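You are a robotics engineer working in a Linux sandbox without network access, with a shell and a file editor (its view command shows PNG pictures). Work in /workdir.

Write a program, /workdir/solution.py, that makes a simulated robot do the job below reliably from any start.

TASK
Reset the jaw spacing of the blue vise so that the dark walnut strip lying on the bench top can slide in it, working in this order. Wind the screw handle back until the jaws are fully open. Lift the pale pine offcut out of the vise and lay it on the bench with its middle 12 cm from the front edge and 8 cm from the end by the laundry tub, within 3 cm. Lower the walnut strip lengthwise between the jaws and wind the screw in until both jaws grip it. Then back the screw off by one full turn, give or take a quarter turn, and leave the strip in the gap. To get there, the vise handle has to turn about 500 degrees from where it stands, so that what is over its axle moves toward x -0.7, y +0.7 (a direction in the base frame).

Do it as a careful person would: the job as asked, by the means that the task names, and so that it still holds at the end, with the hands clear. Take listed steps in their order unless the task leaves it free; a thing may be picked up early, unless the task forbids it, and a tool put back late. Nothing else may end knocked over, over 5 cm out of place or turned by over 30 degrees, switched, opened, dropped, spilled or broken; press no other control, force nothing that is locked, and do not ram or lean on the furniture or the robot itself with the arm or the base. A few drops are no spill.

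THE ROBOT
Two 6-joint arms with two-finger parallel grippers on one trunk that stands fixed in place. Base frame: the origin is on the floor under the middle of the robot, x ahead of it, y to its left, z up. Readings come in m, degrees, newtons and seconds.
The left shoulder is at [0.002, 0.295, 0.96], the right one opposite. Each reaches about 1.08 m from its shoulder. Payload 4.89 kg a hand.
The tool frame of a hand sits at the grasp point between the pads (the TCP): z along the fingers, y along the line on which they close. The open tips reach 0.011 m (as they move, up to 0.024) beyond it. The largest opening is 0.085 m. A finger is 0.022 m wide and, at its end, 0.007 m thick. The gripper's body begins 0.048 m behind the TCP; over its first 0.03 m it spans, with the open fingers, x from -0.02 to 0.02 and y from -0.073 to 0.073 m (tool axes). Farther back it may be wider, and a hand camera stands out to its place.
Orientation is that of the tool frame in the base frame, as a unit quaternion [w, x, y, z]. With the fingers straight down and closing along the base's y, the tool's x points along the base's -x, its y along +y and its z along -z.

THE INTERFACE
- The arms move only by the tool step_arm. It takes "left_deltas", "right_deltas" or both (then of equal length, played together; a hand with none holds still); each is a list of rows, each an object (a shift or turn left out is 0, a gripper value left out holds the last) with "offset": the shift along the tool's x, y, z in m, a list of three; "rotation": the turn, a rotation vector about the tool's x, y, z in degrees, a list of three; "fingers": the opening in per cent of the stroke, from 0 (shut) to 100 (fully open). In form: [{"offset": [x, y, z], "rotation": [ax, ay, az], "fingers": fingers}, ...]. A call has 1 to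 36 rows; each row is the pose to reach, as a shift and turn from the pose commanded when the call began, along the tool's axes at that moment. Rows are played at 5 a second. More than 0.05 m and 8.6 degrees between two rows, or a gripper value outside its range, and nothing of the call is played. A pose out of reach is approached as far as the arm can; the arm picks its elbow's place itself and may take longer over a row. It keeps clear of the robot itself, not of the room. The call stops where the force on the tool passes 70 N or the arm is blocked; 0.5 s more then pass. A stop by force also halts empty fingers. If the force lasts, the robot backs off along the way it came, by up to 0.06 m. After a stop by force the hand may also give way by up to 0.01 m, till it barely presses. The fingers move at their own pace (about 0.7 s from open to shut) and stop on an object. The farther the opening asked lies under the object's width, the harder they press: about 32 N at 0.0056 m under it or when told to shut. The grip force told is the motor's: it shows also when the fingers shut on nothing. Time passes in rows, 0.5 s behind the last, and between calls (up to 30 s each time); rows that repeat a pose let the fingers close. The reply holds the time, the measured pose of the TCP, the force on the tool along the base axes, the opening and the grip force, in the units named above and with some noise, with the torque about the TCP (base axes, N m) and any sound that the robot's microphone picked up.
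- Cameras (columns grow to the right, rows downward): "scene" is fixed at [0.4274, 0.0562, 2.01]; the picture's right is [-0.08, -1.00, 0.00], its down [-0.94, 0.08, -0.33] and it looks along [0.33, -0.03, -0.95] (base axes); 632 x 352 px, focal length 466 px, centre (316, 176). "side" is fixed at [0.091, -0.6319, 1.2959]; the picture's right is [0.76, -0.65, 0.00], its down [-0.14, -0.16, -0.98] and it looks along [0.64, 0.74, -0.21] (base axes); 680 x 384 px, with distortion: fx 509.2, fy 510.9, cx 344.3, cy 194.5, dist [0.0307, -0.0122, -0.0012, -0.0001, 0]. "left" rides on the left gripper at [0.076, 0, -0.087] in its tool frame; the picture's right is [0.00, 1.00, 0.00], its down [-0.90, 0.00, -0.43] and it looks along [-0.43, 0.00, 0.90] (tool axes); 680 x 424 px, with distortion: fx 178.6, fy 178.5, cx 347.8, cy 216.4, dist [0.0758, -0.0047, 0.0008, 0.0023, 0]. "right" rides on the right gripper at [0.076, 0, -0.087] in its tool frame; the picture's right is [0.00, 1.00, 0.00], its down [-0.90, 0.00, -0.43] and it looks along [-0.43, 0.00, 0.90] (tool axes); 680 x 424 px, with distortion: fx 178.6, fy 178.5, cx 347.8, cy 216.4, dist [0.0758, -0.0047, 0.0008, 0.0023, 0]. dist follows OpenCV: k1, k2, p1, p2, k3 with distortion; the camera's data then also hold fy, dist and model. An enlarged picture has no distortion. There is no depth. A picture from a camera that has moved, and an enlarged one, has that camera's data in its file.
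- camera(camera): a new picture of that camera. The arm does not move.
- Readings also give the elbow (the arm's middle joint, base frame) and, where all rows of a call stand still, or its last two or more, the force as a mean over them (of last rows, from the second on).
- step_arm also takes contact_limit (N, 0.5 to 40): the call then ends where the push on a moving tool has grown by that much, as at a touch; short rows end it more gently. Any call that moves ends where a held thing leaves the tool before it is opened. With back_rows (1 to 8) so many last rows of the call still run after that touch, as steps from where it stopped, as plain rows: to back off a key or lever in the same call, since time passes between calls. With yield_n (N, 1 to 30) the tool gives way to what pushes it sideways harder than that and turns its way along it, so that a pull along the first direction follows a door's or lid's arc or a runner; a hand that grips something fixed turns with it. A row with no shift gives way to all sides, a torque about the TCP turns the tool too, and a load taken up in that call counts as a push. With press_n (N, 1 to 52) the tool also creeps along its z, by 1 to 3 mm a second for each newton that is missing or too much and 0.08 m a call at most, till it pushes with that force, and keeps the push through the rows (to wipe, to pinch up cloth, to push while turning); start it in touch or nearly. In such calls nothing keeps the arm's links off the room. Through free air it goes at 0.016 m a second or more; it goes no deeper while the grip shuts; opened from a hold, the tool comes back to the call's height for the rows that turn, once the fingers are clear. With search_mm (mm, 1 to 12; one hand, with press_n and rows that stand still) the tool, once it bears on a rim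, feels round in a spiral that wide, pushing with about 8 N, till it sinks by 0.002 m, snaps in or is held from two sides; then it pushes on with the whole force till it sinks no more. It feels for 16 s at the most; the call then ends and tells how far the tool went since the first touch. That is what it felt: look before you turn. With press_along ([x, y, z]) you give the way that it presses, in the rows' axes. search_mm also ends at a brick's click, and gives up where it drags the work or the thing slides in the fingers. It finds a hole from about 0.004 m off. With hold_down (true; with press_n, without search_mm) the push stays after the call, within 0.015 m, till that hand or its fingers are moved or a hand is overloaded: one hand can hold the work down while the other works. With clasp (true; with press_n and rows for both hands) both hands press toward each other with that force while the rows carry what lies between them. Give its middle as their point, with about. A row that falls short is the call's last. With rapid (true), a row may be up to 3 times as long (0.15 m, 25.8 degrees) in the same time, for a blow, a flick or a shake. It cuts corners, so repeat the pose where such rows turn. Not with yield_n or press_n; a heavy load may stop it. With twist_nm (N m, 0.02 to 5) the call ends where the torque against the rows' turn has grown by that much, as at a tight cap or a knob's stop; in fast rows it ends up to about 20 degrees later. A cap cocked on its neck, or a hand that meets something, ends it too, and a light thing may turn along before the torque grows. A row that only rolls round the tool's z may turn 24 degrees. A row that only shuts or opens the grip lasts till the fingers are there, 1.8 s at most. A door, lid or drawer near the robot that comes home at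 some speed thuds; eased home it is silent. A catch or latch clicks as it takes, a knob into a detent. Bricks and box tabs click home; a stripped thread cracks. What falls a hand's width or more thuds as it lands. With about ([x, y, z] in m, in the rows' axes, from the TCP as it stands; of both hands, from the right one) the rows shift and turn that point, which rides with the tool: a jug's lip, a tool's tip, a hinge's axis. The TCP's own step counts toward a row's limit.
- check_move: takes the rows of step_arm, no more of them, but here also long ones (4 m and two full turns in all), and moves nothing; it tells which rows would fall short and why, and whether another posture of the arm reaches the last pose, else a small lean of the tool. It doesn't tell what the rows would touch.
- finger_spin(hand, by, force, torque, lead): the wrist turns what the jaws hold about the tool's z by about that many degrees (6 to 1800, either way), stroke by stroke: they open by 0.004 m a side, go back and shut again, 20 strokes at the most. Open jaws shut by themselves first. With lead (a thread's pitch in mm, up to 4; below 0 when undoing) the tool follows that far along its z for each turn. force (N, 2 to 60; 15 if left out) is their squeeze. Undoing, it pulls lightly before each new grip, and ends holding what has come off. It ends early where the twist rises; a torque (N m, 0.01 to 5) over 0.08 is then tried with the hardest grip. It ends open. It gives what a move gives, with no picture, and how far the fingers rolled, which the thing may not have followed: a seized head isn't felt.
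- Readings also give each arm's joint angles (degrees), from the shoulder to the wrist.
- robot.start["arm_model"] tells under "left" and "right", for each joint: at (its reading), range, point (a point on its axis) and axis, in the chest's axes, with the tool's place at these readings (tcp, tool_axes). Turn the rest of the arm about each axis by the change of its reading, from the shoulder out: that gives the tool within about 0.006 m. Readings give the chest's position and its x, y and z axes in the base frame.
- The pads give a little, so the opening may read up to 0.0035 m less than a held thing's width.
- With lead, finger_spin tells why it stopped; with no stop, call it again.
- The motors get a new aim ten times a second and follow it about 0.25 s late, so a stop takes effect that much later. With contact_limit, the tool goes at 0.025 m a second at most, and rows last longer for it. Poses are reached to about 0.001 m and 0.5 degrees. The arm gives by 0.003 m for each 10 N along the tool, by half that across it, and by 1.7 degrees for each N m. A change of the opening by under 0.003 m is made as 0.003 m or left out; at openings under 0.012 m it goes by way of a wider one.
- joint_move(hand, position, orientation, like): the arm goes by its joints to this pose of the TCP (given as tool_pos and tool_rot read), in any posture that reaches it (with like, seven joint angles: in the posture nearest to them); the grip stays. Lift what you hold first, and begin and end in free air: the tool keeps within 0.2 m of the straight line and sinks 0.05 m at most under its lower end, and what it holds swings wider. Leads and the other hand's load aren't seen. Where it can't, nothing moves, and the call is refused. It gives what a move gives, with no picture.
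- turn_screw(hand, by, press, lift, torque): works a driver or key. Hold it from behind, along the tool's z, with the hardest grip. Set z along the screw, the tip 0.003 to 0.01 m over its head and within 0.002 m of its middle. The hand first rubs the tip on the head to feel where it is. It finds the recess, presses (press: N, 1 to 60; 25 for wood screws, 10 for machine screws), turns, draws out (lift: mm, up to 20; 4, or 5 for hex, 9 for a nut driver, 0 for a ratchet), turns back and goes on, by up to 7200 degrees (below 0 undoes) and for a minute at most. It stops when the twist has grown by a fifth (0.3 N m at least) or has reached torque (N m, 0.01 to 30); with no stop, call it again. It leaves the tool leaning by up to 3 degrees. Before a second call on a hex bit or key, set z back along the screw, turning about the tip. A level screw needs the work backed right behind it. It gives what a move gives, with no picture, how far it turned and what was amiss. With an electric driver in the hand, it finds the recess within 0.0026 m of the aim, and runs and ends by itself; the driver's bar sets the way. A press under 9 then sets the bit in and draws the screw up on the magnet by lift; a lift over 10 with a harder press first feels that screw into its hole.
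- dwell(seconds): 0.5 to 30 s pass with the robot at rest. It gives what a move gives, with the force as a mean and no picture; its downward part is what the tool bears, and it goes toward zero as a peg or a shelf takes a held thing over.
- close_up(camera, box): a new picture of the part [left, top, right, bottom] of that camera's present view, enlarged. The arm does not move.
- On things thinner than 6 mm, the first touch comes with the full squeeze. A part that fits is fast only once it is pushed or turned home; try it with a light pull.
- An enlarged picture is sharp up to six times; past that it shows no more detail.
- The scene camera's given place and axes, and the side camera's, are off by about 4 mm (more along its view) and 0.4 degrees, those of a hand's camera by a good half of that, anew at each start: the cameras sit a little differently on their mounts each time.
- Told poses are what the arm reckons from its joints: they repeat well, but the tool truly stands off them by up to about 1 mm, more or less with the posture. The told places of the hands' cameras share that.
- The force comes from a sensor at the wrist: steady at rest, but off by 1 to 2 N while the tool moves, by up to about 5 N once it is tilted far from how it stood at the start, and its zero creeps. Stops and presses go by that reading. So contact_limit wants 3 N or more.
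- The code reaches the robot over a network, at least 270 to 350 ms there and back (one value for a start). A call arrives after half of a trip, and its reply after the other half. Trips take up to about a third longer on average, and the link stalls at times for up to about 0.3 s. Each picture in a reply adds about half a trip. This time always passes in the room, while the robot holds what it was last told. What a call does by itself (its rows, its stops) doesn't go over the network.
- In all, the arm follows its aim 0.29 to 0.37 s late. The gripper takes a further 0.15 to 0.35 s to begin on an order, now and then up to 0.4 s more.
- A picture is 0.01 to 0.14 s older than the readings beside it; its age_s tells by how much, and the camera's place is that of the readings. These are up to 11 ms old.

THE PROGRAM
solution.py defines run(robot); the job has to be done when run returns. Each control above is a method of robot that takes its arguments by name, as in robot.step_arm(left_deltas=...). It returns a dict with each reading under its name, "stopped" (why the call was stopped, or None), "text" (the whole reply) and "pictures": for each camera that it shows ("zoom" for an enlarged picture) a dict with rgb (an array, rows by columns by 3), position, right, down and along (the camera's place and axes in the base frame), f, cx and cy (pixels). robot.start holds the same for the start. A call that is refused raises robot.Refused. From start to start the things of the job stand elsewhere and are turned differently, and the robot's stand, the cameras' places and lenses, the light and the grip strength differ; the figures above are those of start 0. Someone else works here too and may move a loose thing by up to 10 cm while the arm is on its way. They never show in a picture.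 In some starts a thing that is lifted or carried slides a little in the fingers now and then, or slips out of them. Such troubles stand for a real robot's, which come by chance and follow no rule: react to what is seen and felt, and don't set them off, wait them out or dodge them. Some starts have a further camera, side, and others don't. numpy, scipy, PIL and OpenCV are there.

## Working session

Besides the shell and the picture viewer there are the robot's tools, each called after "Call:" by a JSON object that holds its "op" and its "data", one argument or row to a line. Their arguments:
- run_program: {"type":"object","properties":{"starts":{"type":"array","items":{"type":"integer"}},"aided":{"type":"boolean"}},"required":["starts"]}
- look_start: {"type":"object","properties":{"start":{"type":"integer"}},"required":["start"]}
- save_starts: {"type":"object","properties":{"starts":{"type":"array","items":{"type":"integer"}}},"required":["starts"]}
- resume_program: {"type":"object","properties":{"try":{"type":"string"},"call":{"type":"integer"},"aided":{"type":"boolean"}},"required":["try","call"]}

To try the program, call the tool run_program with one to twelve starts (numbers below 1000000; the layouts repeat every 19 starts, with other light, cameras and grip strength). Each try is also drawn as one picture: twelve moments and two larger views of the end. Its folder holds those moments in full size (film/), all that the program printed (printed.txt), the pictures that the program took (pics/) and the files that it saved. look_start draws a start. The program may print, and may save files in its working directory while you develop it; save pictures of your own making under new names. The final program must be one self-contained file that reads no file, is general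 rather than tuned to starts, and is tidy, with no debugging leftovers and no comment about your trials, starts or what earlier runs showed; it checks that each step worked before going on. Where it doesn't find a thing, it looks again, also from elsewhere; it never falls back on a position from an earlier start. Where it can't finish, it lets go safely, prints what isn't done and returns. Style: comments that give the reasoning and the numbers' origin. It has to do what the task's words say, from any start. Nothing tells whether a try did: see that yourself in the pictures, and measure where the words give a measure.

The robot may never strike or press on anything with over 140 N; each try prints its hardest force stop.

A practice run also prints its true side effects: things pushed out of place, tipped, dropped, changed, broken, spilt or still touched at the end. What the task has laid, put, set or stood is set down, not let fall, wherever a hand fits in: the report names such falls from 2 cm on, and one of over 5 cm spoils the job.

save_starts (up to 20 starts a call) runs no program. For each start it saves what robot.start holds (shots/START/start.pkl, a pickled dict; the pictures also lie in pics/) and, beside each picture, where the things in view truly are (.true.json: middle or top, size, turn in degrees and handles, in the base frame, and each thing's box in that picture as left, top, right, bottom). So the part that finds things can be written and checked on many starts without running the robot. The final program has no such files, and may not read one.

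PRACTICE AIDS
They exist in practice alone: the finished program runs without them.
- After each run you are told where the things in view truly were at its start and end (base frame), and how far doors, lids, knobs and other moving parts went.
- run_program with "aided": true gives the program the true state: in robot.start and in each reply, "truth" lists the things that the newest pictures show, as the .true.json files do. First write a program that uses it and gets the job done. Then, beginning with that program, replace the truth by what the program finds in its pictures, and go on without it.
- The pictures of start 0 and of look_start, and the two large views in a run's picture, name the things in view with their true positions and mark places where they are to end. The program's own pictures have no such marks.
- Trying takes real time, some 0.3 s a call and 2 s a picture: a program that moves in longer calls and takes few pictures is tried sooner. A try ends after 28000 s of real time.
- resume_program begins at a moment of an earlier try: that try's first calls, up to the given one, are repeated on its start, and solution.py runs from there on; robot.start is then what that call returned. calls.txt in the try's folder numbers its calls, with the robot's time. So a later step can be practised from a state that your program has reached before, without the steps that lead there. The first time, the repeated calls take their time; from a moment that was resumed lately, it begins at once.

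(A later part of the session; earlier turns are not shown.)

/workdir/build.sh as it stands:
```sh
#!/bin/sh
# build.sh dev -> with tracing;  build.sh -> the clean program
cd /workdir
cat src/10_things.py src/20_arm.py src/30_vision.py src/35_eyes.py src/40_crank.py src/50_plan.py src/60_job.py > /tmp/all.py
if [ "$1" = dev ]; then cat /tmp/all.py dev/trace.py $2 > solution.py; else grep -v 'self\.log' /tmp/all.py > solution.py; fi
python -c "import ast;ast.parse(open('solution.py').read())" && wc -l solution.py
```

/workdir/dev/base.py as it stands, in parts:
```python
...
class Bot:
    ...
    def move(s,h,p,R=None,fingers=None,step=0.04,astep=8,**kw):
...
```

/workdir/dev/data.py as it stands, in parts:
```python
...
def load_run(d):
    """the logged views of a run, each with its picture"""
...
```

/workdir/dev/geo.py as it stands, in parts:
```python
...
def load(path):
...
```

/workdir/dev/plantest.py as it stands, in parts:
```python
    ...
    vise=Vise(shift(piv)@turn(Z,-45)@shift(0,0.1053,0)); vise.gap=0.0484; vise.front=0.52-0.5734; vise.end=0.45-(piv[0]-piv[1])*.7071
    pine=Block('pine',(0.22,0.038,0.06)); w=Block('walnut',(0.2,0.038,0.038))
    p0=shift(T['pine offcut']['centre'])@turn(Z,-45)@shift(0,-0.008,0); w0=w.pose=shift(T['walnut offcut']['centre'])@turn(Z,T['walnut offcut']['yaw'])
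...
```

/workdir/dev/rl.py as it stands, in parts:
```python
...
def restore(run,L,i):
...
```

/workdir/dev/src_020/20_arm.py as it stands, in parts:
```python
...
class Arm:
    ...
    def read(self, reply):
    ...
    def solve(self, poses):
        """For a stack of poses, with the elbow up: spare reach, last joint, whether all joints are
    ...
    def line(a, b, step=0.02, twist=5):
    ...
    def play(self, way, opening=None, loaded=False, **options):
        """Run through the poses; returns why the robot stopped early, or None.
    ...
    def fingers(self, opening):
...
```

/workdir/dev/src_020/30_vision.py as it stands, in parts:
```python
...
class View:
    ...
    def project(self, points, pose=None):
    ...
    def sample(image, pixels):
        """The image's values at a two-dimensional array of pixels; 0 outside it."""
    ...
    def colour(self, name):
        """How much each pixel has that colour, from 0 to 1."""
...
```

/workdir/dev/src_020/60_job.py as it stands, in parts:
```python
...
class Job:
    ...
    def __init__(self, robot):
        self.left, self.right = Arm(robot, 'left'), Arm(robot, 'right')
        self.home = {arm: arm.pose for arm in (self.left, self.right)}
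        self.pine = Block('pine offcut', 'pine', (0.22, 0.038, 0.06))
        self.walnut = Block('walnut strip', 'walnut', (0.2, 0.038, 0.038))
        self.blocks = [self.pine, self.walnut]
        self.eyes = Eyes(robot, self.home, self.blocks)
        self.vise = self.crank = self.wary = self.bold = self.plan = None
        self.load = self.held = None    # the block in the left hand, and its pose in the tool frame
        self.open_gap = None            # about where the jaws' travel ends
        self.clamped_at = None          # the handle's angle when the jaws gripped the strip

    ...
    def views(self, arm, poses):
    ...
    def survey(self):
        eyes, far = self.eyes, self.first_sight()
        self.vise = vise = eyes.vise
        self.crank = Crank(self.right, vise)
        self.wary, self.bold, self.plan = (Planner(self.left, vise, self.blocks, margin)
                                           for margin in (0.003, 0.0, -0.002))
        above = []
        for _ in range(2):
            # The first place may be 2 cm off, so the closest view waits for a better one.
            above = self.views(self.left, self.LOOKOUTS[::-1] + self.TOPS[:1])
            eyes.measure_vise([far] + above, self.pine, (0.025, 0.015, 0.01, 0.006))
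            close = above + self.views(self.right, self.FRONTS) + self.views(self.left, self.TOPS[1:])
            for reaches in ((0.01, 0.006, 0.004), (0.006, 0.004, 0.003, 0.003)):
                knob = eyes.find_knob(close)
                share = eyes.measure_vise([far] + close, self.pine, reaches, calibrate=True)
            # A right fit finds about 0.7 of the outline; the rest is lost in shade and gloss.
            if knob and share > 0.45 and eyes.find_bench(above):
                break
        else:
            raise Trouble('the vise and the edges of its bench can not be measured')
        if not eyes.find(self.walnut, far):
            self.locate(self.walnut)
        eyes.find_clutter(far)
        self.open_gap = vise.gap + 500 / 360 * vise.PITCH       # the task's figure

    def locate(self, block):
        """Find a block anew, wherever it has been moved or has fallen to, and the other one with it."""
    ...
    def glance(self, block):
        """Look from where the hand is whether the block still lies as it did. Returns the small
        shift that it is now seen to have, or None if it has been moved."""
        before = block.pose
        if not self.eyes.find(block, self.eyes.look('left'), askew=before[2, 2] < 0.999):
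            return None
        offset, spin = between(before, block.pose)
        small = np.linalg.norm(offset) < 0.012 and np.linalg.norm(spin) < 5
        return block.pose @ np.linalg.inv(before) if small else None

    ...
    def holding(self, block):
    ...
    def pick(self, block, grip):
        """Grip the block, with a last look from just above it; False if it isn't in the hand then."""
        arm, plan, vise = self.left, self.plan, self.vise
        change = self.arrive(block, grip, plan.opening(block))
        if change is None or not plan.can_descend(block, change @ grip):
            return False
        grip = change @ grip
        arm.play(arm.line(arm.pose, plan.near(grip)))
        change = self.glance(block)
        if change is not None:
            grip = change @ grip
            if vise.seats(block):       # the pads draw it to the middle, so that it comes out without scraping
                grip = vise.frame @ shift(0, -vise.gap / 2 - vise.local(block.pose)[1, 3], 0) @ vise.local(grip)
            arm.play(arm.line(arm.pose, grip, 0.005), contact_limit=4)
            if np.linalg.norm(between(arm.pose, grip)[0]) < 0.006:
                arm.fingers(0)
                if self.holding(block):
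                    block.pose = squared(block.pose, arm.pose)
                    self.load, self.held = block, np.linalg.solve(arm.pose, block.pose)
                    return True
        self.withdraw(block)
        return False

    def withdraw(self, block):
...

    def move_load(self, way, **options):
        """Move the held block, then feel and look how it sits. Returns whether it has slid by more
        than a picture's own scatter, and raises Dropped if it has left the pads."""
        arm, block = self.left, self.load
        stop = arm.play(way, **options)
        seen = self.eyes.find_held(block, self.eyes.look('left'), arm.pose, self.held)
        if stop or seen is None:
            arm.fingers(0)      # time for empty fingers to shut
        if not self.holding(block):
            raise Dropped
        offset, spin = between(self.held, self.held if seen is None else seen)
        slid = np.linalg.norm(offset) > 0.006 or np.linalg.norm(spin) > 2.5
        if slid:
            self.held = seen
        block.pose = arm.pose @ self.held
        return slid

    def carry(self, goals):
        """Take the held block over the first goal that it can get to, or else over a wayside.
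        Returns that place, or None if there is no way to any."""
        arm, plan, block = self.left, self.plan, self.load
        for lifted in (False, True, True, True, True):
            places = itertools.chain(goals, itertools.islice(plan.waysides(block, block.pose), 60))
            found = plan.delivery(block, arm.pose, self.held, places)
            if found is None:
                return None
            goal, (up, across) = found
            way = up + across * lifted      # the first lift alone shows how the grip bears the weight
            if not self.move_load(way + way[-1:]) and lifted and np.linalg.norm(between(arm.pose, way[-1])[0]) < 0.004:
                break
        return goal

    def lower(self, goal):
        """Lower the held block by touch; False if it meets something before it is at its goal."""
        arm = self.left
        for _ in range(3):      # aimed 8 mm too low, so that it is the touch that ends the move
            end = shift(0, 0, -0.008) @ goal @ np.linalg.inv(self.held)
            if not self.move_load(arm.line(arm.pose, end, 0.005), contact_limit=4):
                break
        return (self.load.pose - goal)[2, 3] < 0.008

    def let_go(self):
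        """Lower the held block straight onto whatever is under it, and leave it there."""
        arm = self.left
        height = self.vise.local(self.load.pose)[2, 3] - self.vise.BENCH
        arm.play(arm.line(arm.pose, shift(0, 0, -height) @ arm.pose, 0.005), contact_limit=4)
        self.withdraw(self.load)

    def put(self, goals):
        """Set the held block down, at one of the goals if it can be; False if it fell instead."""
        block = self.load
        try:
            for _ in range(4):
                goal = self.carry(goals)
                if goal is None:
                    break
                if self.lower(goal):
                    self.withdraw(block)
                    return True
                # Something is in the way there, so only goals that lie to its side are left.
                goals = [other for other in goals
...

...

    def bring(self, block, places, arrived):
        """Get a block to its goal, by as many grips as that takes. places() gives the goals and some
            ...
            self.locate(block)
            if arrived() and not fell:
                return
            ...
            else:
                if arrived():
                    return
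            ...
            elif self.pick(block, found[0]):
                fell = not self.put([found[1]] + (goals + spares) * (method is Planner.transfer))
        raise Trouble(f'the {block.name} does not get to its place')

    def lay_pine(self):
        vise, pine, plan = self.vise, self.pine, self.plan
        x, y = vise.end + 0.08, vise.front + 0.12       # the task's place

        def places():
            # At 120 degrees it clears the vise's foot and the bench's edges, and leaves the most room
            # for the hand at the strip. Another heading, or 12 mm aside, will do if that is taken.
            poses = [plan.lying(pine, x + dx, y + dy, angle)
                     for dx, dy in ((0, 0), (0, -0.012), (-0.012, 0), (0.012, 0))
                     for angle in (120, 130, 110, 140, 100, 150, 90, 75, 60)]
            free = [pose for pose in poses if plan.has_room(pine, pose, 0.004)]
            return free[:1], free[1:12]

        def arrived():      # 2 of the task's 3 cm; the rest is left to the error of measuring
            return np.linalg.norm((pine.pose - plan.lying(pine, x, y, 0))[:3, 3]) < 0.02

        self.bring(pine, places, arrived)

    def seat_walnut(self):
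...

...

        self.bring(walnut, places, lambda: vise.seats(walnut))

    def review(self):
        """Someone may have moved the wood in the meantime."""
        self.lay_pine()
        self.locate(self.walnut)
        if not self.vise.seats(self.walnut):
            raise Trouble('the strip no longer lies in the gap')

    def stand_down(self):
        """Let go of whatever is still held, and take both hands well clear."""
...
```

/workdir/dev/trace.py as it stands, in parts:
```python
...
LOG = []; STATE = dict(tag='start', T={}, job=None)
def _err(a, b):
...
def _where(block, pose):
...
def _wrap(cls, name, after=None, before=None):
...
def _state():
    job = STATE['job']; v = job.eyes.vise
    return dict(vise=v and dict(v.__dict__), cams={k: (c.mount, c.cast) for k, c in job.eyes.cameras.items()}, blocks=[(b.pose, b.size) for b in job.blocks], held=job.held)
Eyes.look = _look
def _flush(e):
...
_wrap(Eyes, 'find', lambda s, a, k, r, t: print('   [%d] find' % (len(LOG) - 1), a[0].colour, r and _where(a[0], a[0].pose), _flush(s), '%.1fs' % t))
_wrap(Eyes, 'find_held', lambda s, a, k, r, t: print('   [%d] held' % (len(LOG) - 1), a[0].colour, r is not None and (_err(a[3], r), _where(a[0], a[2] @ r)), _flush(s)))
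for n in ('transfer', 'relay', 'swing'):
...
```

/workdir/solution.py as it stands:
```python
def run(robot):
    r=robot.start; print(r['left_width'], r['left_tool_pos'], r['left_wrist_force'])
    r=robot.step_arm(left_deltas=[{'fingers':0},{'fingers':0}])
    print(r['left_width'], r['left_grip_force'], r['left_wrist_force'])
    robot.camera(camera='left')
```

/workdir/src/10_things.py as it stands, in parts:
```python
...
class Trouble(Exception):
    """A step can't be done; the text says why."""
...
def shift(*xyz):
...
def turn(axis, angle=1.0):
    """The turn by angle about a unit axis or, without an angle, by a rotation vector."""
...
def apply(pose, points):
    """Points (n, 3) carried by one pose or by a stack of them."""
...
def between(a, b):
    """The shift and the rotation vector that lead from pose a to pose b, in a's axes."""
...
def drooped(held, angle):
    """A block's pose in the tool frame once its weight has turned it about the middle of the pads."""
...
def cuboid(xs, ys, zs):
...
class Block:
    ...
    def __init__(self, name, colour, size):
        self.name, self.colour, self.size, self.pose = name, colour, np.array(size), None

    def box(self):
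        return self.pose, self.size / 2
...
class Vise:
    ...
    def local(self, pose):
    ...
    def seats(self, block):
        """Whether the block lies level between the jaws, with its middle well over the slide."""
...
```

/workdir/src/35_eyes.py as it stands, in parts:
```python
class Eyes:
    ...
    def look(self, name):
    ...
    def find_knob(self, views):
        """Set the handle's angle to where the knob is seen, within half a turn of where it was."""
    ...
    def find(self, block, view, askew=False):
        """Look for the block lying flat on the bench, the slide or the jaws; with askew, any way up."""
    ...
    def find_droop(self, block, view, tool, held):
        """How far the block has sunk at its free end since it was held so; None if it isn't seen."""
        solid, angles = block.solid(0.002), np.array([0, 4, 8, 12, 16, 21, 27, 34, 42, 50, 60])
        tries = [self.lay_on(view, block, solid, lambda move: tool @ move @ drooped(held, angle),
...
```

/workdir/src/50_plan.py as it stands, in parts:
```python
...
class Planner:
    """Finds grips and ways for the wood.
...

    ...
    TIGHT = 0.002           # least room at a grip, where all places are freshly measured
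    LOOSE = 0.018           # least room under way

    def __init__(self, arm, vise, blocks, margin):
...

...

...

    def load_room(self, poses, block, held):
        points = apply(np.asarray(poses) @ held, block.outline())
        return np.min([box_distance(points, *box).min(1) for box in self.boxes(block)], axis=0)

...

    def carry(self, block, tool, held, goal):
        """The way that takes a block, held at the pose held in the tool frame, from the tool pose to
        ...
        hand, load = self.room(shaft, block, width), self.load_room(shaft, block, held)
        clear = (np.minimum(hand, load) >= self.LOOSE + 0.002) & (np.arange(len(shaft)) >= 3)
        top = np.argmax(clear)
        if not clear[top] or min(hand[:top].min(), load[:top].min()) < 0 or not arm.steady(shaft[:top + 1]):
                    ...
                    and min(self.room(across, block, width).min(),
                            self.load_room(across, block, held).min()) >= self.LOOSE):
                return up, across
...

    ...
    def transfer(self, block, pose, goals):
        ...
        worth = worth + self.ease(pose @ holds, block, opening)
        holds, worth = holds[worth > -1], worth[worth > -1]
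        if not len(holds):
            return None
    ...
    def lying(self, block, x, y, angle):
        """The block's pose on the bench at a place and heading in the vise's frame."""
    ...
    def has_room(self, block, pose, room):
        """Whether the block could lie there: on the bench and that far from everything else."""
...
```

```bash
cd /workdir; python - <<'E'
def sub(p,a,b):
    s=open(p).read(); assert s.count(a)==1,(p,a,s.count(a)); open(p,'w').write(s.replace(a,b))

sub('src/10_things.py','''        self.name, self.colour, self.size, self.pose = name, colour, np.array(size), None
''','''        self.name, self.colour, self.size, self.pose = name, colour, np.array(size), None
        self.missed = []        # the tool poses of grips that failed
''')
sub('src/35_eyes.py','[0, 4, 8, 12, 16, 21, 27, 34, 42, 50, 60]','[0, 4, 8, 12, 16, 21, 27, 34, 42, 50, 60, 70, 80]')
p='src/50_plan.py'
sub(p,'''    LOOSE = 0.018           # least room under way
''','''    LOOSE = 0.018           # least room under way,
    DROOP = 6               # even if the block turns this far in the pads between two looks
''')
sub(p,'''    def load_room(self, poses, block, held):
        points = apply(np.asarray(poses) @ held, block.outline())
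''','''    def load_room(self, poses, block, held, droop=0):
        outline = np.concatenate([apply(drooped(held, angle), block.outline()) for angle in {0, droop}])
        points = apply(np.asarray(poses), outline)
''')
sub(p,'''        clear = (np.minimum(hand, load) >= self.LOOSE + 0.002) & (np.arange(len(shaft)) >= 3)
''','''        clear = np.minimum(hand, self.load_room(shaft, block, held, self.DROOP)) >= self.LOOSE + 0.002
''')
sub(p,'''                            self.load_room(across, block, held).min()) >= self.LOOSE):''','''                            self.load_room(across, block, held, self.DROOP).min()) >= self.LOOSE):''')
sub(p,'''        holds, worth = holds[worth > -1], worth[worth > -1]
''','''        marks = [(0, 0, 0), (0.076, 0, -0.087)]     # TCP and camera
        for miss in block.missed:                   # what failed once is better tried another way
            worth -= 0.01 * (np.abs(apply(pose @ holds, marks) - apply(miss, marks)).max((1, 2)) < 0.02)
        holds, worth = holds[worth > -1], worth[worth > -1]
''')

p='src/60_job.py'
sub(p,'''        self.load = self.held = None    # the block in the left hand, and its pose in the tool frame
''','''        self.load = None                # the block in the left hand,
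        self.gripped = self.held = None  # and its pose in the tool frame, at the grip and now
''')
sub(p,'''            close = above + self.views(self.right, self.FRONTS) + self.views(self.left, self.TOPS[1:])
''','''            fronts = self.views(self.right, self.FRONTS)
            close = above + fronts + self.views(self.left, self.TOPS[1:])
''')
sub(p,'knob = eyes.find_knob(close)','knob = eyes.find_knob(fronts)')
sub(p,'''        before = block.pose
        if not self.eyes.find(block, self.eyes.look('left'), askew=before[2, 2] < 0.999):
            return None
''','''        before, view = block.pose, self.eyes.look('left')
        if not self.eyes.find(block, view, askew=before[2, 2] < 0.999):
            return None
        # Ends that are out of sight, or seen at a grazing angle, say nothing new about the place lengthwise.
        kept = block.pose @ shift(-between(before, block.pose)[0][0], 0, 0)
        pixels = view.project(apply(np.array([kept, block.pose]), cuboid((-1, 1), (-1, 1), (1,)) * block.size / 2))
        if (np.linalg.norm(pixels[1] - pixels[0], axis=1) * view.sample(view.free, pixels)).max() < 4:
            block.pose = kept
''')
sub(p,'''                    self.load, self.held = block, np.linalg.solve(arm.pose, block.pose)
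''','''                    self.load = block
                    self.gripped = self.held = np.linalg.solve(arm.pose, block.pose)
''')
s=open(p).read()
a=s.index('    def move_load('); b=s.index('    def carry(')
s=s[:a]+'''    def move_load(self, way, **options):
        """Move the held block; raises Dropped if it leaves the pads."""
        if self.left.play(way, **options):
            self.left.fingers(0)        # a stop halts empty fingers before they are shut
        if not self.holding(self.load):
            raise Dropped
        self.load.pose = self.left.pose @ self.held

    def slipped(self):
        """Look how the block sits in the pads; whether that has changed."""
        arm, before = self.left, self.held
        droop = self.eyes.find_droop(self.load, self.eyes.look('left'), arm.pose, self.gripped)
        if droop is not None:
            self.held = drooped(self.gripped, droop)
        self.move_load([arm.pose])
        return not np.allclose(before, self.held)

'''+s[b:]
a=s.index('    def lower('); b=s.index('    def put(')
s=s[:a]+'''    def lower(self, goal):
        """Lower the held block by touch; False if it meets something before it is at its goal.

        It is aimed 4 mm too low, so that the touch ends the move. A free end that hangs a little
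        touches first, and 6 N on it turn the block level in the pads.
        """
        end = shift(0, 0, -0.004) @ goal @ np.linalg.inv(self.held)
        self.move_load(self.left.line(self.left.pose, end, 0.005), contact_limit=6)
        return (self.load.pose - goal)[2, 3] < 0.015

    def let_go(self):
        """Lower the held block straight onto whatever is under it, and leave it there."""
        arm = self.left
        height = self.vise.local(arm.pose)[2, 3] - self.vise.BENCH - 0.025      # the tips reach 24 mm past the TCP
        arm.play(arm.line(arm.pose, shift(0, 0, -height) @ arm.pose, 0.005), contact_limit=6)
        self.withdraw(self.load)

'''+s[b:]
open(p,'w').write(s)
sub(p,'''            if not self.move_load(way + way[-1:]) and lifted and np.linalg.norm(between(arm.pose, way[-1])[0]) < 0.004:
''','''            self.move_load(way + way[-1:])
            if not self.slipped() and lifted and np.linalg.norm(between(arm.pose, way[-1])[0]) < 0.004:
''')
sub(p,'''                fell = not self.put([found[1]] + (goals + spares) * (method is Planner.transfer))
''','''                fell = not self.put([found[1]] + (goals + spares) * (method is Planner.transfer))
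            else:
                block.missed.append(found[0])
''')
sub(p,'''    def lay_pine(self):
        vise, pine, plan = self.vise, self.pine, self.plan
        x, y = vise.end + 0.08, vise.front + 0.12       # the task's place

        def places():
            # At 120 degrees it clears the vise's foot and the bench's edges, and leaves the most room
            # for the hand at the strip. Another heading, or 12 mm aside, will do if that is taken.
            poses = [plan.lying(pine, x + dx, y + dy, angle)
                     for dx, dy in ((0, 0), (0, -0.012), (-0.012, 0), (0.012, 0))
                     for angle in (120, 130, 110, 140, 100, 150, 90, 75, 60)]
            free = [pose for pose in poses if plan.has_room(pine, pose, 0.004)]
            return free[:1], free[1:12]

        def arrived():      # 2 of the task's 3 cm; the rest is left to the error of measuring
            return np.linalg.norm((pine.pose - plan.lying(pine, x, y, 0))[:3, 3]) < 0.02

        self.bring(pine, places, arrived)
''','''    def pine_place(self, dx=0, dy=0, angle=0):
        """The task's place for the pine: 8 cm from the bench's end and 12 cm from its front."""
        return self.plan.lying(self.pine, self.vise.end + 0.08 + dx, self.vise.front + 0.12 + dy, angle)

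    def in_place(self, block):
        if block is self.walnut:
            return self.vise.seats(block)
        # 2 of the task's 3 cm; the rest is left to the error of measuring.
        return np.linalg.norm((block.pose - self.pine_place())[:3, 3]) < 0.02

    def lay_pine(self):
        def places():
            # At 120 degrees it clears the vise's foot and the bench's edges, and leaves the most room
            # for the hand at the strip. Another heading, or 12 mm aside, will do if that is taken.
            poses = [self.pine_place(dx, dy, angle)
                     for dx, dy in ((0, 0), (0, -0.012), (-0.012, 0), (0.012, 0))
                     for angle in (120, 130, 110, 140, 100, 150, 90, 75, 60)]
            free = [pose for pose in poses if self.plan.has_room(self.pine, pose, 0.004)]
            return free[:1], free[1:12]

        self.bring(self.pine, places)
''')
sub(p,'''        self.bring(walnut, places, lambda: vise.seats(walnut))
''','''        self.bring(walnut, places)
''')
sub(p,'def bring(self, block, places, arrived):','def bring(self, block, places):')
sub(p,'if arrived() and not fell:','if self.in_place(block) and not fell:')
sub(p,'                if arrived():','                if self.in_place(block):')
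sub(p,'''        """Someone may have moved the wood in the meantime."""
        self.lay_pine()
        self.locate(self.walnut)
        if not self.vise.seats(self.walnut):
            raise Trouble('the strip no longer lies in the gap')
''','''        """With the hands clear, see that the wood is still in place: someone may have moved it."""
        for _ in range(3):
            self.stand_down()
            view = self.eyes.look('scene')
            if all(self.eyes.find(block, view) and self.in_place(block) for block in self.blocks):
                return
            for block in self.blocks:       # only a close look counts against it
                self.locate(block)
            if all(map(self.in_place, self.blocks)):
                return
            self.lay_pine()
            self.locate(self.walnut)
            if not self.in_place(self.walnut):
                for step in (self.open_vise, self.seat_walnut, self.clamp, self.back_off):
                    step()
        raise Trouble('the wood does not stay in place')
''')
p='dev/trace.py'
sub(p,'''_wrap(Eyes, 'find_held', lambda s, a, k, r, t: print('   [%d] held' % (len(LOG) - 1), a[0].colour, r is not None and (_err(a[3], r), _where(a[0], a[2] @ r)), _flush(s)))''',
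'''_wrap(Eyes, 'find_droop', lambda s, a, k, r, t: print('   [%d] droop' % (len(LOG) - 1), a[0].colour, r, _where(a[0], a[2] @ drooped(a[3], r or 0)), _flush(s), '%.1fs' % t))''')
sub(p,'held=job.held)','held=job.gripped)')
E
cat > dev/t17.py <<'E'
exec(open('/workdir/dev/rl.py').read())
for run in sys.argv[1:]:
    L=load_run(run); prev=None
    for i,v in enumerate(L):
        if v['camera']!='left' or not .03<v['widths'][0]<.045: prev=None; continue
        eyes,pine,wal,w,held=restore(run,L,i); tool=v['poses'][0]
        for b in (pine,wal):
            x=v['T'].get(b.colour+' offcut')
            if x and abs(np.linalg.solve(tool,shift(x['centre']))[1,3])<.004 and np.linalg.norm(tool[:3,3]-x['centre'])<.11:
                if prev is None: prev=held
                c=np.linalg.solve(tool,shift(x['centre']))[:3,3]; o=(c-prev[:3,3])@prev[:3,:3]
                t=time.time(); r=[eyes.find_droop(b,w,tool,(lambda p:prev@shift(p)@turn(Y,-np.copysign(d,-p[0]))@shift(-p))(apply(np.linalg.inv(prev),[.008*Z])[0])) for d in (0,6,14,30)]
                print(run[5:],i,b.colour[:4],'A' if (tool[:3,0]@Z)>0 else 'B','true %3.0f'%(-np.degrees(o[2]/np.linalg.norm(prev[:3,3]))),*r,'%.1fs'%((time.time()-t)/4))
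E
python dev/t17.py runs/019* runs/020*
```

```text
019_start0 11 pine B true  -1 0 0 16 34 0.6s
019_start0 12 pine B true  -1 0 0 16 34 0.6s
019_start0 13 pine B true  -0 0 0 8 27 0.6s
019_start0 20 waln B true  -0 0 4 16 27 0.5s
019_start0 21 waln B true   2 0 8 16 34 0.6s
019_start0 22 waln B true   0 0 8 16 34 0.6s
019_start14 11 pine A true   0 4 8 16 34 0.6s
019_start14 12 pine A true   0 0 4 12 34 0.6s
019_start14 13 pine A true   0 0 8 16 34 0.6s
019_start14 18 waln B true  -1 0 None None 34 0.5s
019_start14 19 waln B true  -0 0 8 16 34 0.5s
019_start14 20 waln B true  -2 0 None 12 34 0.5s
019_start3 11 pine B true  -1 0 4 12 27 0.6s
019_start3 12 pine B true   3 0 0 16 27 0.6s
019_start3 13 pine B true   2 0 8 16 21 0.6s
019_start3 14 pine B true   2 0 8 16 34 0.6s
019_start3 15 pine B true  -1 0 4 12 27 0.6s
019_start3 20 waln A true  -0 0 8 16 34 0.5s
019_start3 21 waln A true  -1 0 4 12 27 0.6s
019_start3 22 waln A true  -1 0 4 12 27 0.5s
019_start3 23 waln A true  -1 0 4 12 27 0.5s
020_start14 11 pine A true  -0 0 4 12 34 0.6s
020_start14 12 pine A true  -1 0 4 16 34 0.6s
020_start14 13 pine A true   0 0 8 16 27 0.6s
020_start14 18 waln B true  -0 0 None None None 0.6s
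020_start14 19 waln B true  -1 0 None None None 0.5s
020_start14 20 waln B true  -0 0 12 None 34 0.5s
020_start14 21 waln B true  -0 0 None None None 0.5s
020_start5 11 pine B true  -1 0 8 16 27 0.6s
020_start5 12 pine B true  -1 0 0 4 21 0.6s
020_start5 13 pine B true  -1 0 4 12 27 0.6s
020_start5 14 pine B true  -3 0 0 16 34 0.6s
020_start5 21 waln B true  -1 0 8 16 34 0.5s
020_start5 22 waln B true  -1 0 8 16 34 0.5s
020_start5 23 waln B true  -1 0 8 16 34 0.4s
020_start6 11 pine A true  -1 0 4 12 34 0.5s
020_start6 12 pine A true  -0 0 8 16 27 0.6s
020_start6 13 pine A true  -0 0 4 12 27 0.6s
020_start6 18 waln B true  -1 0 8 16 34 0.5s
020_start6 19 waln B true  -0 0 4 12 34 0.5s
020_start6 20 waln B true  -0 0 12 16 34 0.5s
020_start7 11 pine B true  -1 0 0 16 34 0.6s
020_start7 12 pine B true  -1 0 0 8 27 0.6s
020_start7 13 pine B true  -1 0 0 21 34 0.6s
020_start7 14 pine B true  -1 0 0 8 21 0.6s
020_start7 15 pine B true  -3 0 4 12 34 0.6s
020_start7 16 pine B true -12 None 0 None 27 0.6s
020_start7 17 pine A true -17 None 0 8 None 0.6s
020_start7 22 waln A true  -0 0 8 16 34 0.5s
020_start7 23 waln A true  -1 0 4 12 27 0.5s
020_start7 24 waln A true  -1 0 4 12 27 0.5s
020_start7 25 waln A true  -1 0 8 16 34 0.5s
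020_start7 26 waln A true  -1 0 8 16 34 0.5s
020_start8 11 pine A true  -0 0 4 12 27 0.6s
020_start8 12 pine A true  -0 0 4 12 27 0.6s
020_start8 13 pine A true  -0 0 4 12 27 0.6s
020_start8 18 waln A true  -1 0 4 12 27 0.6s
020_start8 19 waln A true  -1 0 8 16 27 0.5s
020_start8 20 waln A true  -1 0 4 12 27 0.6s
020_start9 11 pine A true  -1 0 4 12 27 0.6s
020_start9 12 pine A true   4 4 12 16 34 0.6s
020_start9 13 pine A true   5 4 12 16 34 0.6s
020_start9 14 pine A true   4 4 12 16 34 0.6s
020_start9 15 pine A true   4 4 12 16 34 0.6s
020_start9 20 waln A true  -1 0 8 16 27 0.5s
020_start9 21 waln A true  -1 0 8 16 34 0.5s
020_start9 22 waln A true  -1 0 8 16 34 0.5s
```

```bash
cd /workdir; sed -i "s/Block('pine',(/Block('pine','pine',(/; s/Block('walnut',(/Block('walnut','walnut',(/" dev/plantest.py; (timeout 550 python dev/plantest.py 5 0 1 2 3 4 5 6 7 8 9 > /tmp/pt1.txt 2>&1 &) ; timeout 550 python dev/plantest.py 5 10 11 12 13 14 15 16 17 18 > /tmp/pt2.txt 2>&1; sleep 20; cat /tmp/pt1.txt /tmp/pt2.txt
```

```text
0 pine dir -45 lean 15 roll -23 spare 0.042 x -0.090
   u 0.611 v 0.887 h 104 R 1.024 | swing m0.003 dir -27 lean 30 roll 162 spare 0.018 x 0.080 by 20 0.4s
   u 0.547 v 0.813 h 93 R 0.931 | relay m0.003 dir 48 lean 35 roll -123 spare 0.034 x -0.000 to [-0.123  0.27 ] 0.5s
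   u 0.664 v 0.913 h 102 R 1.082 | swing m0.003 dir -27 lean 45 roll 165 spare 0.013 x 0.081 by 30 0.9s
   u 0.673 v 0.868 h 105 R 1.067 | swing m0.003 dir -21 lean 60 roll 169 spare 0.011 x -0.078 by 45 1.9s
   u 0.660 v 0.956 h 105 R 1.103 | swing m0.003 dir -25 lean 55 roll 167 spare 0.013 x 0.081 by 35 1.2s
1 pine dir -45 lean 15 roll -23 spare 0.041 x -0.090
   u 0.618 v 0.880 h 55 R 1.026 | transfer m0.003 dir 10 lean 20 roll 18 spare 0.031 x -0.086 to [ 0.    -0.024] 0.1s
   u 0.534 v 0.904 h 49 R 0.970 | transfer m0.003 dir 4 lean 20 roll 6 spare 0.083 x -0.072 to [-0.012 -0.024] 0.1s
   u 0.576 v 0.857 h 52 R 0.978 | transfer m0.003 dir 7 lean 20 roll 14 spare 0.082 x -0.086 to [ 0.    -0.024] 0.1s
   u 0.592 v 0.929 h 63 R 1.031 | transfer m0.003 dir 18 lean 20 roll 23 spare 0.020 x -0.086 to [ 0.    -0.024] 0.1s
   u 0.561 v 0.918 h 69 R 1.000 | transfer m0.003 dir 24 lean 15 roll 30 spare 0.023 x -0.086 to [-0.004 -0.024] 0.1s
2 pine dir -45 lean 15 roll -23 spare 0.041 x -0.090
   u 0.653 v 0.800 h 0 R 1.017 | transfer m0.003 dir -45 lean 20 roll 141 spare 0.035 x 0.086 to [ 0.    -0.024] 0.1s
   u 0.724 v 0.843 h 1 R 1.101 | transfer m0.003 dir -44 lean 50 roll 149 spare 0.030 x 0.080 to [-0.012 -0.024] 0.1s
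   u 0.612 v 0.828 h 14 R 0.995 | transfer m0.003 dir -31 lean 20 roll 154 spare 0.057 x 0.072 to [-0.012 -0.024] 0.1s
   u 0.623 v 0.763 h 4 R 0.975 | transfer m0.003 dir -41 lean 20 roll -34 spare 0.071 x 0.072 to [-0.012 -0.024] 0.1s
   u 0.689 v 0.861 h 179 R 1.079 | transfer m0.003 dir -46 lean 45 roll 142 spare 0.040 x 0.086 to [-0.004 -0.024] 0.1s
3 pine dir -45 lean 15 roll -23 spare 0.042 x -0.090
   u 0.606 v 0.885 h 19 R 1.019 | transfer m0.003 dir -26 lean 20 roll -23 spare 0.036 x -0.072 to [-0.012 -0.024] 0.1s
   u 0.636 v 0.957 h 30 R 1.084 | transfer m0.003 dir -15 lean 35 roll 167 spare 0.036 x -0.080 to [-0.008 -0.024] 0.1s
   u 0.595 v 0.830 h 29 R 0.981 | transfer m0.003 dir -16 lean 20 roll -10 spare 0.078 x -0.072 to [-0.012 -0.024] 0.1s
   u 0.559 v 0.832 h 27 R 0.951 | transfer m0.000 dir -18 lean 20 roll 166 spare 0.099 x -0.064 to [-0.012 -0.024] 0.2s
   u 0.593 v 0.973 h 24 R 1.058 | transfer m0.003 dir -21 lean 30 roll 159 spare 0.042 x -0.080 to [-0.008 -0.024] 0.1s
4 pine dir -45 lean 15 roll -23 spare 0.041 x -0.090
   u 0.649 v 0.884 h 112 R 1.055 | swing m0.003 dir -28 lean 40 roll 164 spare 0.010 x 0.079 by 30 0.9s
   u 0.693 v 0.857 h 121 R 1.079 | swing m0.003 dir -22 lean 55 roll 167 spare 0.014 x -0.082 by 35 1.3s
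   u 0.631 v 0.925 h 123 R 1.062 | swing m0.003 dir -26 lean 50 roll 166 spare 0.020 x 0.077 by 35 1.2s
   u 0.741 v 0.876 h 111 R 1.131 | NONE 12.7s
   u 0.617 v 0.908 h 116 R 1.040 | swing m0.003 dir -26 lean 40 roll 164 spare 0.022 x 0.079 by 30 0.8s
5 pine dir -45 lean 15 roll -23 spare 0.041 x -0.090
   u 0.583 v 0.879 h 96 R 0.996 | swing m0.003 dir -26 lean 30 roll 162 spare 0.056 x 0.081 by 15 0.2s
   u 0.541 v 0.945 h 105 R 1.000 | swing m0.003 dir -22 lean 30 roll 162 spare 0.046 x 0.080 by 15 0.2s
   u 0.625 v 0.905 h 95 R 1.045 | swing m0.003 dir -16 lean 30 roll -8 spare 0.009 x 0.081 by 15 0.2s
   u 0.648 v 0.887 h 99 R 1.056 | swing m0.003 dir -28 lean 35 roll 163 spare 0.011 x 0.081 by 25 0.7s
   u 0.631 v 0.944 h 109 R 1.072 | swing m0.003 dir -25 lean 45 roll 165 spare 0.017 x 0.080 by 30 0.9s
6 pine dir -45 lean 15 roll -23 spare 0.041 x -0.090
   u 0.624 v 0.860 h 31 R 1.021 | transfer m0.003 dir -14 lean 20 roll -8 spare 0.038 x 0.072 to [-0.012 -0.024] 0.1s
   u 0.712 v 0.832 h 36 R 1.085 | relay m0.000 dir -9 lean 40 roll 2 spare 0.011 x 0.045 to [0.012 0.258] 0.2s
   u 0.565 v 0.922 h 22 R 1.005 | transfer m0.003 dir -23 lean 20 roll -23 spare 0.049 x 0.072 to [-0.012 -0.024] 0.1s
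   u 0.666 v 0.848 h 41 R 1.051 | transfer m0.003 dir -4 lean 20 roll 5 spare 0.012 x 0.080 to [-0.008 -0.024] 0.1s
   u 0.608 v 0.920 h 26 R 1.040 | transfer m0.003 dir -19 lean 20 roll -18 spare 0.031 x 0.086 to [ 0.    -0.024] 0.1s
10 pine dir -45 lean 15 roll -23 spare 0.041 x -0.090
   u 0.625 v 0.904 h 63 R 1.045 | transfer m0.003 dir 18 lean 25 roll 25 spare 0.013 x -0.080 to [-0.008 -0.024] 0.1s
   u 0.562 v 0.830 h 52 R 0.952 | transfer m0.003 dir 7 lean 15 roll 15 spare 0.082 x -0.080 to [-0.012 -0.024] 0.1s
   u 0.678 v 0.930 h 61 R 1.104 | transfer m0.003 dir 16 lean 45 roll 20 spare 0.013 x -0.086 to [-0.004 -0.024] 0.0s
   u 0.687 v 0.885 h 64 R 1.088 | swing m0.003 dir -27 lean 35 roll 163 spare 0.015 x -0.083 by 15 0.3s
   u 0.674 v 0.973 h 64 R 1.124 | swing m0.003 dir -23 lean 45 roll 165 spare 0.015 x -0.087 by 15 0.4s
11 pine dir -45 lean 15 roll -23 spare 0.042 x -0.090
   u 0.612 v 0.905 h 2 R 1.035 | transfer m0.003 dir -43 lean 30 roll -43 spare 0.038 x 0.080 to [-0.008 -0.024] 0.1s
   u 0.570 v 0.882 h 179 R 0.987 | transfer m0.003 dir -46 lean 20 roll 133 spare 0.042 x 0.072 to [-0.012 -0.024] 0.1s
   u 0.586 v 0.954 h 10 R 1.041 | transfer m0.003 dir -35 lean 30 roll -37 spare 0.040 x 0.080 to [-0.008 -0.024] 0.1s
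   u 0.555 v 0.944 h 16 R 1.010 | transfer m0.003 dir -29 lean 20 roll -31 spare 0.038 x 0.072 to [-0.012 -0.024] 0.1s
   u 0.684 v 0.948 h 3 R 1.118 | transfer m0.003 dir -42 lean 60 roll 151 spare 0.019 x 0.086 to [-0.008 -0.024] 0.1s
12 pine dir -45 lean 15 roll -23 spare 0.041 x -0.090
   u 0.570 v 0.875 h 45 R 0.983 | transfer m0.003 dir 0 lean 20 roll 5 spare 0.071 x -0.072 to [-0.012 -0.024] 0.1s
   u 0.529 v 0.904 h 59 R 0.966 | transfer m0.003 dir 14 lean 20 roll 17 spare 0.078 x -0.072 to [-0.012 -0.024] 0.1s
   u 0.632 v 0.831 h 58 R 1.014 | transfer m0.003 dir 13 lean 20 roll 24 spare 0.035 x -0.086 to [ 0.    -0.024] 0.1s
   u 0.607 v 0.937 h 44 R 1.048 | transfer m0.003 dir -1 lean 25 roll 2 spare 0.036 x -0.080 to [-0.008 -0.024] 0.1s
   u 0.600 v 0.948 h 56 R 1.049 | transfer m0.003 dir 11 lean 30 roll 14 spare 0.041 x -0.080 to [-0.008 -0.024] 0.1s
13 pine dir -45 lean 15 roll -23 spare 0.035 x -0.090
   u 0.644 v 0.838 h 160 R 1.028 | transfer m0.003 dir -65 lean 45 roll 117 spare 0.034 x -0.086 to [-0.004 -0.024] 0.1s
   u 0.633 v 0.783 h 170 R 0.992 | transfer m0.003 dir -55 lean 20 roll 130 spare 0.033 x -0.072 to [-0.012 -0.024] 0.1s
   u 0.597 v 0.785 h 168 R 0.961 | transfer m0.003 dir -57 lean 65 roll -43 spare 0.150 x -0.086 to [-0.008 -0.024] 0.1s
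   u 0.631 v 0.926 h 165 R 1.063 | transfer m0.003 dir -60 lean 65 roll 128 spare 0.022 x -0.086 to [-0.008 -0.024] 0.1s
   u 0.688 v 0.811 h 169 R 1.054 | transfer m0.003 dir -56 lean 40 roll 131 spare 0.035 x -0.086 to [-0.004 -0.024] 0.1s
14 pine dir -45 lean 25 roll -21 spare 0.038 x -0.090
   u 0.608 v 0.830 h 8 R 1.036 | transfer m0.003 dir -37 lean 30 roll -30 spare 0.056 x -0.080 to [-0.008 -0.024] 0.1s
   u 0.590 v 0.871 h 19 R 1.040 | transfer m0.003 dir -26 lean 30 roll -21 spare 0.060 x -0.080 to [-0.008 -0.024] 0.1s
   u 0.700 v 0.822 h 7 R 1.114 | transfer m0.003 dir -38 lean 45 roll 156 spare 0.026 x -0.086 to [-0.004 -0.024] 0.1s
   u 0.576 v 0.854 h 12 R 1.019 | transfer m0.003 dir -33 lean 30 roll -28 spare 0.075 x -0.080 to [-0.008 -0.024] 0.1s
   u 0.659 v 0.755 h 1 R 1.049 | transfer m0.003 dir -44 lean 30 roll 148 spare 0.041 x -0.080 to [-0.008 -0.024] 0.1s
15 pine dir -45 lean 15 roll -23 spare 0.042 x -0.090
   u 0.622 v 0.850 h 136 R 1.015 | swing m0.003 dir -20 lean 30 roll 162 spare 0.023 x 0.081 by 15 0.2s
   u 0.580 v 0.916 h 145 R 1.015 | swing m0.003 dir -16 lean 30 roll 162 spare 0.030 x 0.081 by 15 0.2s
   u 0.664 v 0.876 h 135 R 1.064 | swing m0.003 dir -20 lean 40 roll 164 spare 0.010 x 0.083 by 25 0.6s
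   u 0.687 v 0.858 h 139 R 1.075 | swing m0.003 dir -22 lean 45 roll 165 spare 0.020 x 0.084 by 20 0.4s
   u 0.670 v 0.915 h 149 R 1.089 | swing m0.003 dir -19 lean 45 roll 165 spare 0.015 x 0.085 by 20 0.4s
16 pine dir -45 lean 15 roll -23 spare 0.041 x -0.090
   u 0.627 v 0.800 h 0 R 0.995 | transfer m0.003 dir -45 lean 20 roll 140 spare 0.045 x 0.072 to [-0.012 -0.024] 0.1s
   u 0.716 v 0.772 h 5 R 1.062 | transfer m0.003 dir -40 lean 35 roll 152 spare 0.052 x 0.086 to [-0.004 -0.024] 0.0s
   u 0.568 v 0.862 h 171 R 0.975 | transfer m0.003 dir -54 lean 20 roll -55 spare 0.041 x 0.072 to [-0.012 -0.024] 0.1s
   u 0.669 v 0.788 h 10 R 1.027 | transfer m0.003 dir -35 lean 20 roll 153 spare 0.039 x 0.086 to [ 0.    -0.024] 0.1s
   u 0.612 v 0.860 h 175 R 1.011 | transfer m0.003 dir -50 lean 25 roll 130 spare 0.036 x 0.080 to [-0.008 -0.024] 0.1s
17 pine dir -45 lean 15 roll -23 spare 0.042 x -0.090
   u 0.598 v 0.864 h 36 R 1.001 | transfer m0.003 dir -9 lean 20 roll -4 spare 0.057 x 0.072 to [-0.012 -0.024] 0.1s
   u 0.619 v 0.818 h 33 R 0.995 | transfer m0.003 dir -12 lean 15 roll -4 spare 0.056 x 0.086 to [-0.004 -0.024] 0.1s
   u 0.636 v 0.905 h 34 R 1.055 | transfer m0.003 dir -11 lean 25 roll -7 spare 0.032 x 0.080 to [-0.008 -0.024] 0.1s
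   u 0.608 v 0.942 h 32 R 1.051 | transfer m0.003 dir -13 lean 25 roll -11 spare 0.035 x 0.080 to [-0.008 -0.024] 0.1s
   u 0.645 v 0.800 h 34 R 1.010 | transfer m0.003 dir -11 lean 15 roll -1 spare 0.041 x 0.086 to [-0.004 -0.024] 0.1s
18 pine dir -45 lean 15 roll -23 spare 0.041 x -0.090
   u 0.635 v 0.800 h 176 R 1.002 | transfer m0.003 dir -49 lean 20 roll -44 spare 0.032 x 0.072 to [-0.012 -0.024] 0.1s
   u 0.713 v 0.796 h 5 R 1.070 | transfer m0.003 dir -40 lean 35 roll 151 spare 0.037 x 0.080 to [-0.008 -0.024] 0.1s
   u 0.564 v 0.816 h 167 R 0.947 | transfer m0.003 dir -58 lean 20 roll 122 spare 0.064 x 0.072 to [-0.012 -0.024] 0.1s
   u 0.675 v 0.838 h 169 R 1.055 | transfer m0.003 dir -56 lean 45 roll 130 spare 0.039 x 0.086 to [-0.004 -0.024] 0.1s
   u 0.653 v 0.853 h 4 R 1.043 | transfer m0.003 dir -41 lean 30 roll -36 spare 0.041 x 0.080 to [-0.008 -0.024] 0.1s
```

```bash
cd /workdir; tail -18 /tmp/pt1.txt; ps aux | grep plantest | head; for r in runs/019_* runs/020_*; do echo $r; grep -E "find walnut|pick walnut|draw_in" $r/printed.txt | cut -c1-60 | uniq | head -9; done
```

```text
7 pine dir -45 lean 15 roll -23 spare 0.041 x -0.090
   u 0.644 v 0.811 h 2 R 1.015 | transfer m0.003 dir -43 lean 20 roll 142 spare 0.039 x -0.086 to [ 0.    -0.024] 0.1s
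   u 0.665 v 0.765 h 179 R 1.013 | transfer m0.003 dir -46 lean 20 roll 142 spare 0.041 x -0.086 to [ 0.    -0.024] 0.1s
   u 0.682 v 0.852 h 180 R 1.068 | transfer m0.003 dir -45 lean 40 roll -38 spare 0.042 x -0.086 to [-0.004 -0.024] 0.1s
   u 0.653 v 0.888 h 178 R 1.061 | transfer m0.003 dir -47 lean 40 roll 137 spare 0.040 x -0.086 to [-0.004 -0.024] 0.1s
   u 0.691 v 0.747 h 180 R 1.030 | swing m0.003 dir -30 lean 30 roll 162 spare 0.062 x -0.082 by 15 0.2s
8 pine dir -45 lean 15 roll -23 spare 0.041 x -0.090
   u 0.566 v 0.883 h 176 R 0.985 | transfer m0.003 dir -49 lean 20 roll 129 spare 0.038 x -0.072 to [-0.012 -0.024] 0.1s
   u 0.644 v 0.879 h 5 R 1.048 | transfer m0.003 dir -40 lean 30 roll -36 spare 0.035 x -0.080 to [-0.008 -0.024] 0.1s
   u 0.606 v 0.921 h 169 R 1.039 | transfer m0.003 dir -56 lean 45 roll -58 spare 0.036 x -0.086 to [-0.004 -0.024] 0.1s
   u 0.584 v 0.936 h 4 R 1.029 | transfer m0.003 dir -41 lean 30 roll -43 spare 0.043 x -0.080 to [-0.008 -0.024] 0.1s
   u 0.587 v 0.840 h 172 R 0.980 | transfer m0.003 dir -53 lean 20 roll 128 spare 0.041 x -0.072 to [-0.012 -0.024] 0.1s
9 pine dir -45 lean 15 roll -23 spare 0.041 x -0.090
   u 0.642 v 0.861 h 158 R 1.037 | transfer m0.003 dir -67 lean 65 roll 120 spare 0.030 x -0.080 to [-0.012 -0.024] 0.1s
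   u 0.565 v 0.839 h 157 R 0.960 | transfer m0.003 dir -68 lean 20 roll 108 spare 0.031 x -0.086 to [ 0.    -0.024] 0.1s
   u 0.620 v 0.774 h 165 R 0.977 | transfer m0.003 dir -60 lean 20 roll 124 spare 0.038 x -0.072 to [-0.012 -0.024] 0.1s
   u 0.575 v 0.866 h 154 R 0.983 | transfer m0.003 dir -71 lean 40 roll 102 spare 0.033 x -0.086 to [-0.004 -0.024] 0.1s
   u 0.647 v 0.913 h 152 R 1.069 | swing m0.003 dir -19 lean 40 roll 164 spare 0.023 x -0.084 by 15 0.3s
agent     4994  0.0  0.0   4320  2680 ?        S    01:29   0:00 grep plantest
runs/019_start0
   [7] find walnut (-0.089 0.314 -0.051 h-76.3 p-0.0) ERR [ 
   [8] find walnut (-0.089 0.315 -0.051 h-76.1 p-0.0) ERR [ 
   [14] find walnut (-0.089 0.315 -0.051 h-76.3 p-0.0) ERR [
   [15] find walnut (-0.089 0.315 -0.051 h-76.2 p-0.0) ERR [
   [16] find walnut (-0.089 0.314 -0.051 h-75.9 p0.0) ERR [ 
 draw_in
   [17] find walnut (-0.127 0.311 -0.051 h-93.4 p-0.0) ERR [
   [18] find walnut (-0.127 0.312 -0.051 h-93.5 p0.0) ERR [ 
   [19] find walnut (-0.127 0.313 -0.051 h-93.3 p0.0) ERR [ 
runs/019_start14
   [7] find walnut (-0.088 0.259 -0.051 h7.3 p0.0) ERR [  4.
   [8] find walnut (-0.093 0.258 -0.051 h7.8 p-0.0) ERR [ -0
   [14] find walnut (-0.092 0.258 -0.051 h7.8 p-0.0) ERR [  
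   [15] find walnut (-0.092 0.257 -0.051 h7.9 p-0.0) ERR [  
   [16] find walnut (-0.091 0.258 -0.051 h7.9 p0.0) ERR [  1
   [17] find walnut (-0.091 0.258 -0.051 h7.9 p0.0) ERR [  1
 pick walnut True width 0.0380 grip [-81.5   0.2  10.0] [  0
   [21] find walnut (-0.007 -0.030 0.049 h-3.8 p0.0) ERR [  
runs/019_start3
   [7] find walnut (-0.093 0.314 -0.051 h18.9 p0.0) ERR [  0
   [8] find walnut (-0.094 0.311 -0.051 h18.9 p-0.0) ERR [ -
   [16] find walnut (-0.094 0.311 -0.051 h19.1 p0.0) ERR [ -
   [17] find walnut (-0.094 0.311 -0.051 h19.0 p-0.0) ERR [ 
   [18] find walnut (-0.093 0.311 -0.051 h18.9 p-0.0) ERR [ 
   [19] find walnut (-0.093 0.310 -0.051 h18.6 p-0.0) ERR [ 
 pick walnut True width 0.0381 grip [-86.6   0.1  10.0] [178
   [24] find walnut (-0.000 -0.030 0.049 h-3.2 p0.0) ERR [  
   [28] find walnut (-0.001 -0.028 0.049 h-1.5 p0.0) ERR [ -
runs/020_start14
   [7] find walnut (-0.089 0.259 -0.051 h7.3 p0.0) ERR [  4.
   [8] find walnut (-0.093 0.257 -0.051 h7.8 p-0.0) ERR [ -0
   [14] find walnut (-0.093 0.257 -0.051 h7.8 p-0.0) ERR [  
   [15] find walnut (-0.093 0.257 -0.051 h7.8 p-0.0) ERR [ -
   [16] find walnut (-0.091 0.257 -0.051 h7.9 p0.0) ERR [  2
   [17] find walnut (-0.091 0.258 -0.051 h7.9 p-0.0) ERR [  
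 pick walnut True width 0.0380 grip [-82.7  -0.6  10.0] [  0
   [22] find walnut (-0.011 -0.025 0.049 h-0.9 p0.0) ERR [  
   [26] find walnut (-0.011 -0.026 0.049 h-0.6 p0.0) ERR [  
runs/020_start5
   [7] find walnut (-0.114 0.305 -0.051 h-84.6 p-0.0) ERR [ 
   [8] find walnut (-0.116 0.306 -0.051 h-84.2 p-0.0) ERR [ 
   [15] find walnut (-0.117 0.306 -0.051 h-84.1 p-0.0) ERR [
   [16] find walnut (-0.117 0.306 -0.051 h-84.2 p-0.0) ERR [
   [17] find walnut (-0.117 0.307 -0.051 h-84.3 p0.0) ERR [ 
 draw_in
   [18] find walnut (-0.089 0.304 -0.051 h-95.2 p-0.0) ERR [
   [19] find walnut (-0.090 0.304 -0.051 h-95.0 p-0.0) ERR [
   [20] find walnut (-0.090 0.305 -0.051 h-94.9 p0.0) ERR [ 
runs/020_start6
   [7] find walnut (-0.074 0.288 -0.051 h30.8 p0.0) ERR [  2
   [8] find walnut (-0.077 0.287 -0.051 h30.9 p-0.0) ERR [ -
   [14] find walnut (-0.077 0.287 -0.051 h30.9 p-0.0) ERR [ 
   [15] find walnut (-0.077 0.287 -0.051 h30.8 p0.0) ERR [ -
   [16] find walnut (-0.075 0.288 -0.051 h30.9 p0.0) ERR [  
   [17] find walnut (-0.074 0.288 -0.051 h30.9 p0.0) ERR [  
 pick walnut True width 0.0381 grip [-88.8   1.1  10.0] [  0
   [21] find walnut (-0.002 -0.025 0.049 h-0.7 p0.0) ERR [ -
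   [25] find walnut (-0.002 -0.025 0.049 h0.3 p0.0) ERR [ -0
runs/020_start7
   [7] find walnut (-0.054 0.239 -0.051 h1.8 p0.0) ERR [  1.
   [8] find walnut (-0.057 0.238 -0.051 h1.6 p-0.0) ERR [ -1
   [18] find walnut (-0.057 0.238 -0.051 h1.5 p-0.0) ERR [ -
   [19] find walnut (-0.057 0.238 -0.051 h1.6 p-0.0) ERR [ -
   [20] find walnut (-0.056 0.237 -0.051 h2.3 p0.0) ERR [ -0
   [21] find walnut (-0.056 0.237 -0.051 h2.0 p-0.0) ERR [ -
 pick walnut True width 0.0381 grip [-87.2   1.0  10.0] [-17
   [27] find walnut (-0.003 -0.025 0.049 h0.5 p0.0) ERR [ -1
   [31] find walnut (-0.003 -0.025 0.049 h-0.6 p0.0) ERR [ -
runs/020_start8
   [7] find walnut (-0.133 0.312 -0.051 h-4.0 p0.0) ERR [ -1
   [8] find walnut (-0.134 0.312 -0.051 h-3.7 p0.0) ERR [ -2
   [14] find walnut (-0.134 0.312 -0.051 h-3.5 p0.0) ERR [ -
   [15] find walnut (-0.134 0.312 -0.051 h-3.8 p0.0) ERR [ -
   [16] find walnut (-0.133 0.310 -0.051 h-3.5 p-0.0) ERR [ 
   [17] find walnut (-0.134 0.309 -0.051 h-3.7 p-0.0) ERR [ 
 pick walnut True width 0.0379 grip [-80.5   2.8  10.0] [-17
   [21] find walnut (-0.003 -0.025 0.049 h0.6 p-0.0) ERR [ -
runs/020_start9
   [7] find walnut (-0.059 0.289 -0.051 h-21.3 p-0.0) ERR [ 
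   [8] find walnut (-0.058 0.290 -0.051 h-21.3 p-0.0) ERR [ 
   [16] find walnut (-0.058 0.290 -0.051 h-21.4 p-0.0) ERR [
   [17] find walnut (-0.057 0.290 -0.051 h-21.3 p-0.0) ERR [
   [18] find walnut (-0.058 0.287 -0.051 h-21.2 p-0.0) ERR [
   [19] find walnut (-0.056 0.287 -0.051 h-21.5 p0.0) ERR [ 
 pick walnut True width 0.0381 grip [-81.8   2.6  10.0] [151
   [23] find walnut (-0.013 -0.026 0.049 h0.3 p-0.0) ERR [  
   [27] find walnut (-0.013 -0.025 0.049 h-0.4 p0.0) ERR [  
```

```bash
cd /workdir; ./build.sh dev
```

```text
1703 solution.py
```

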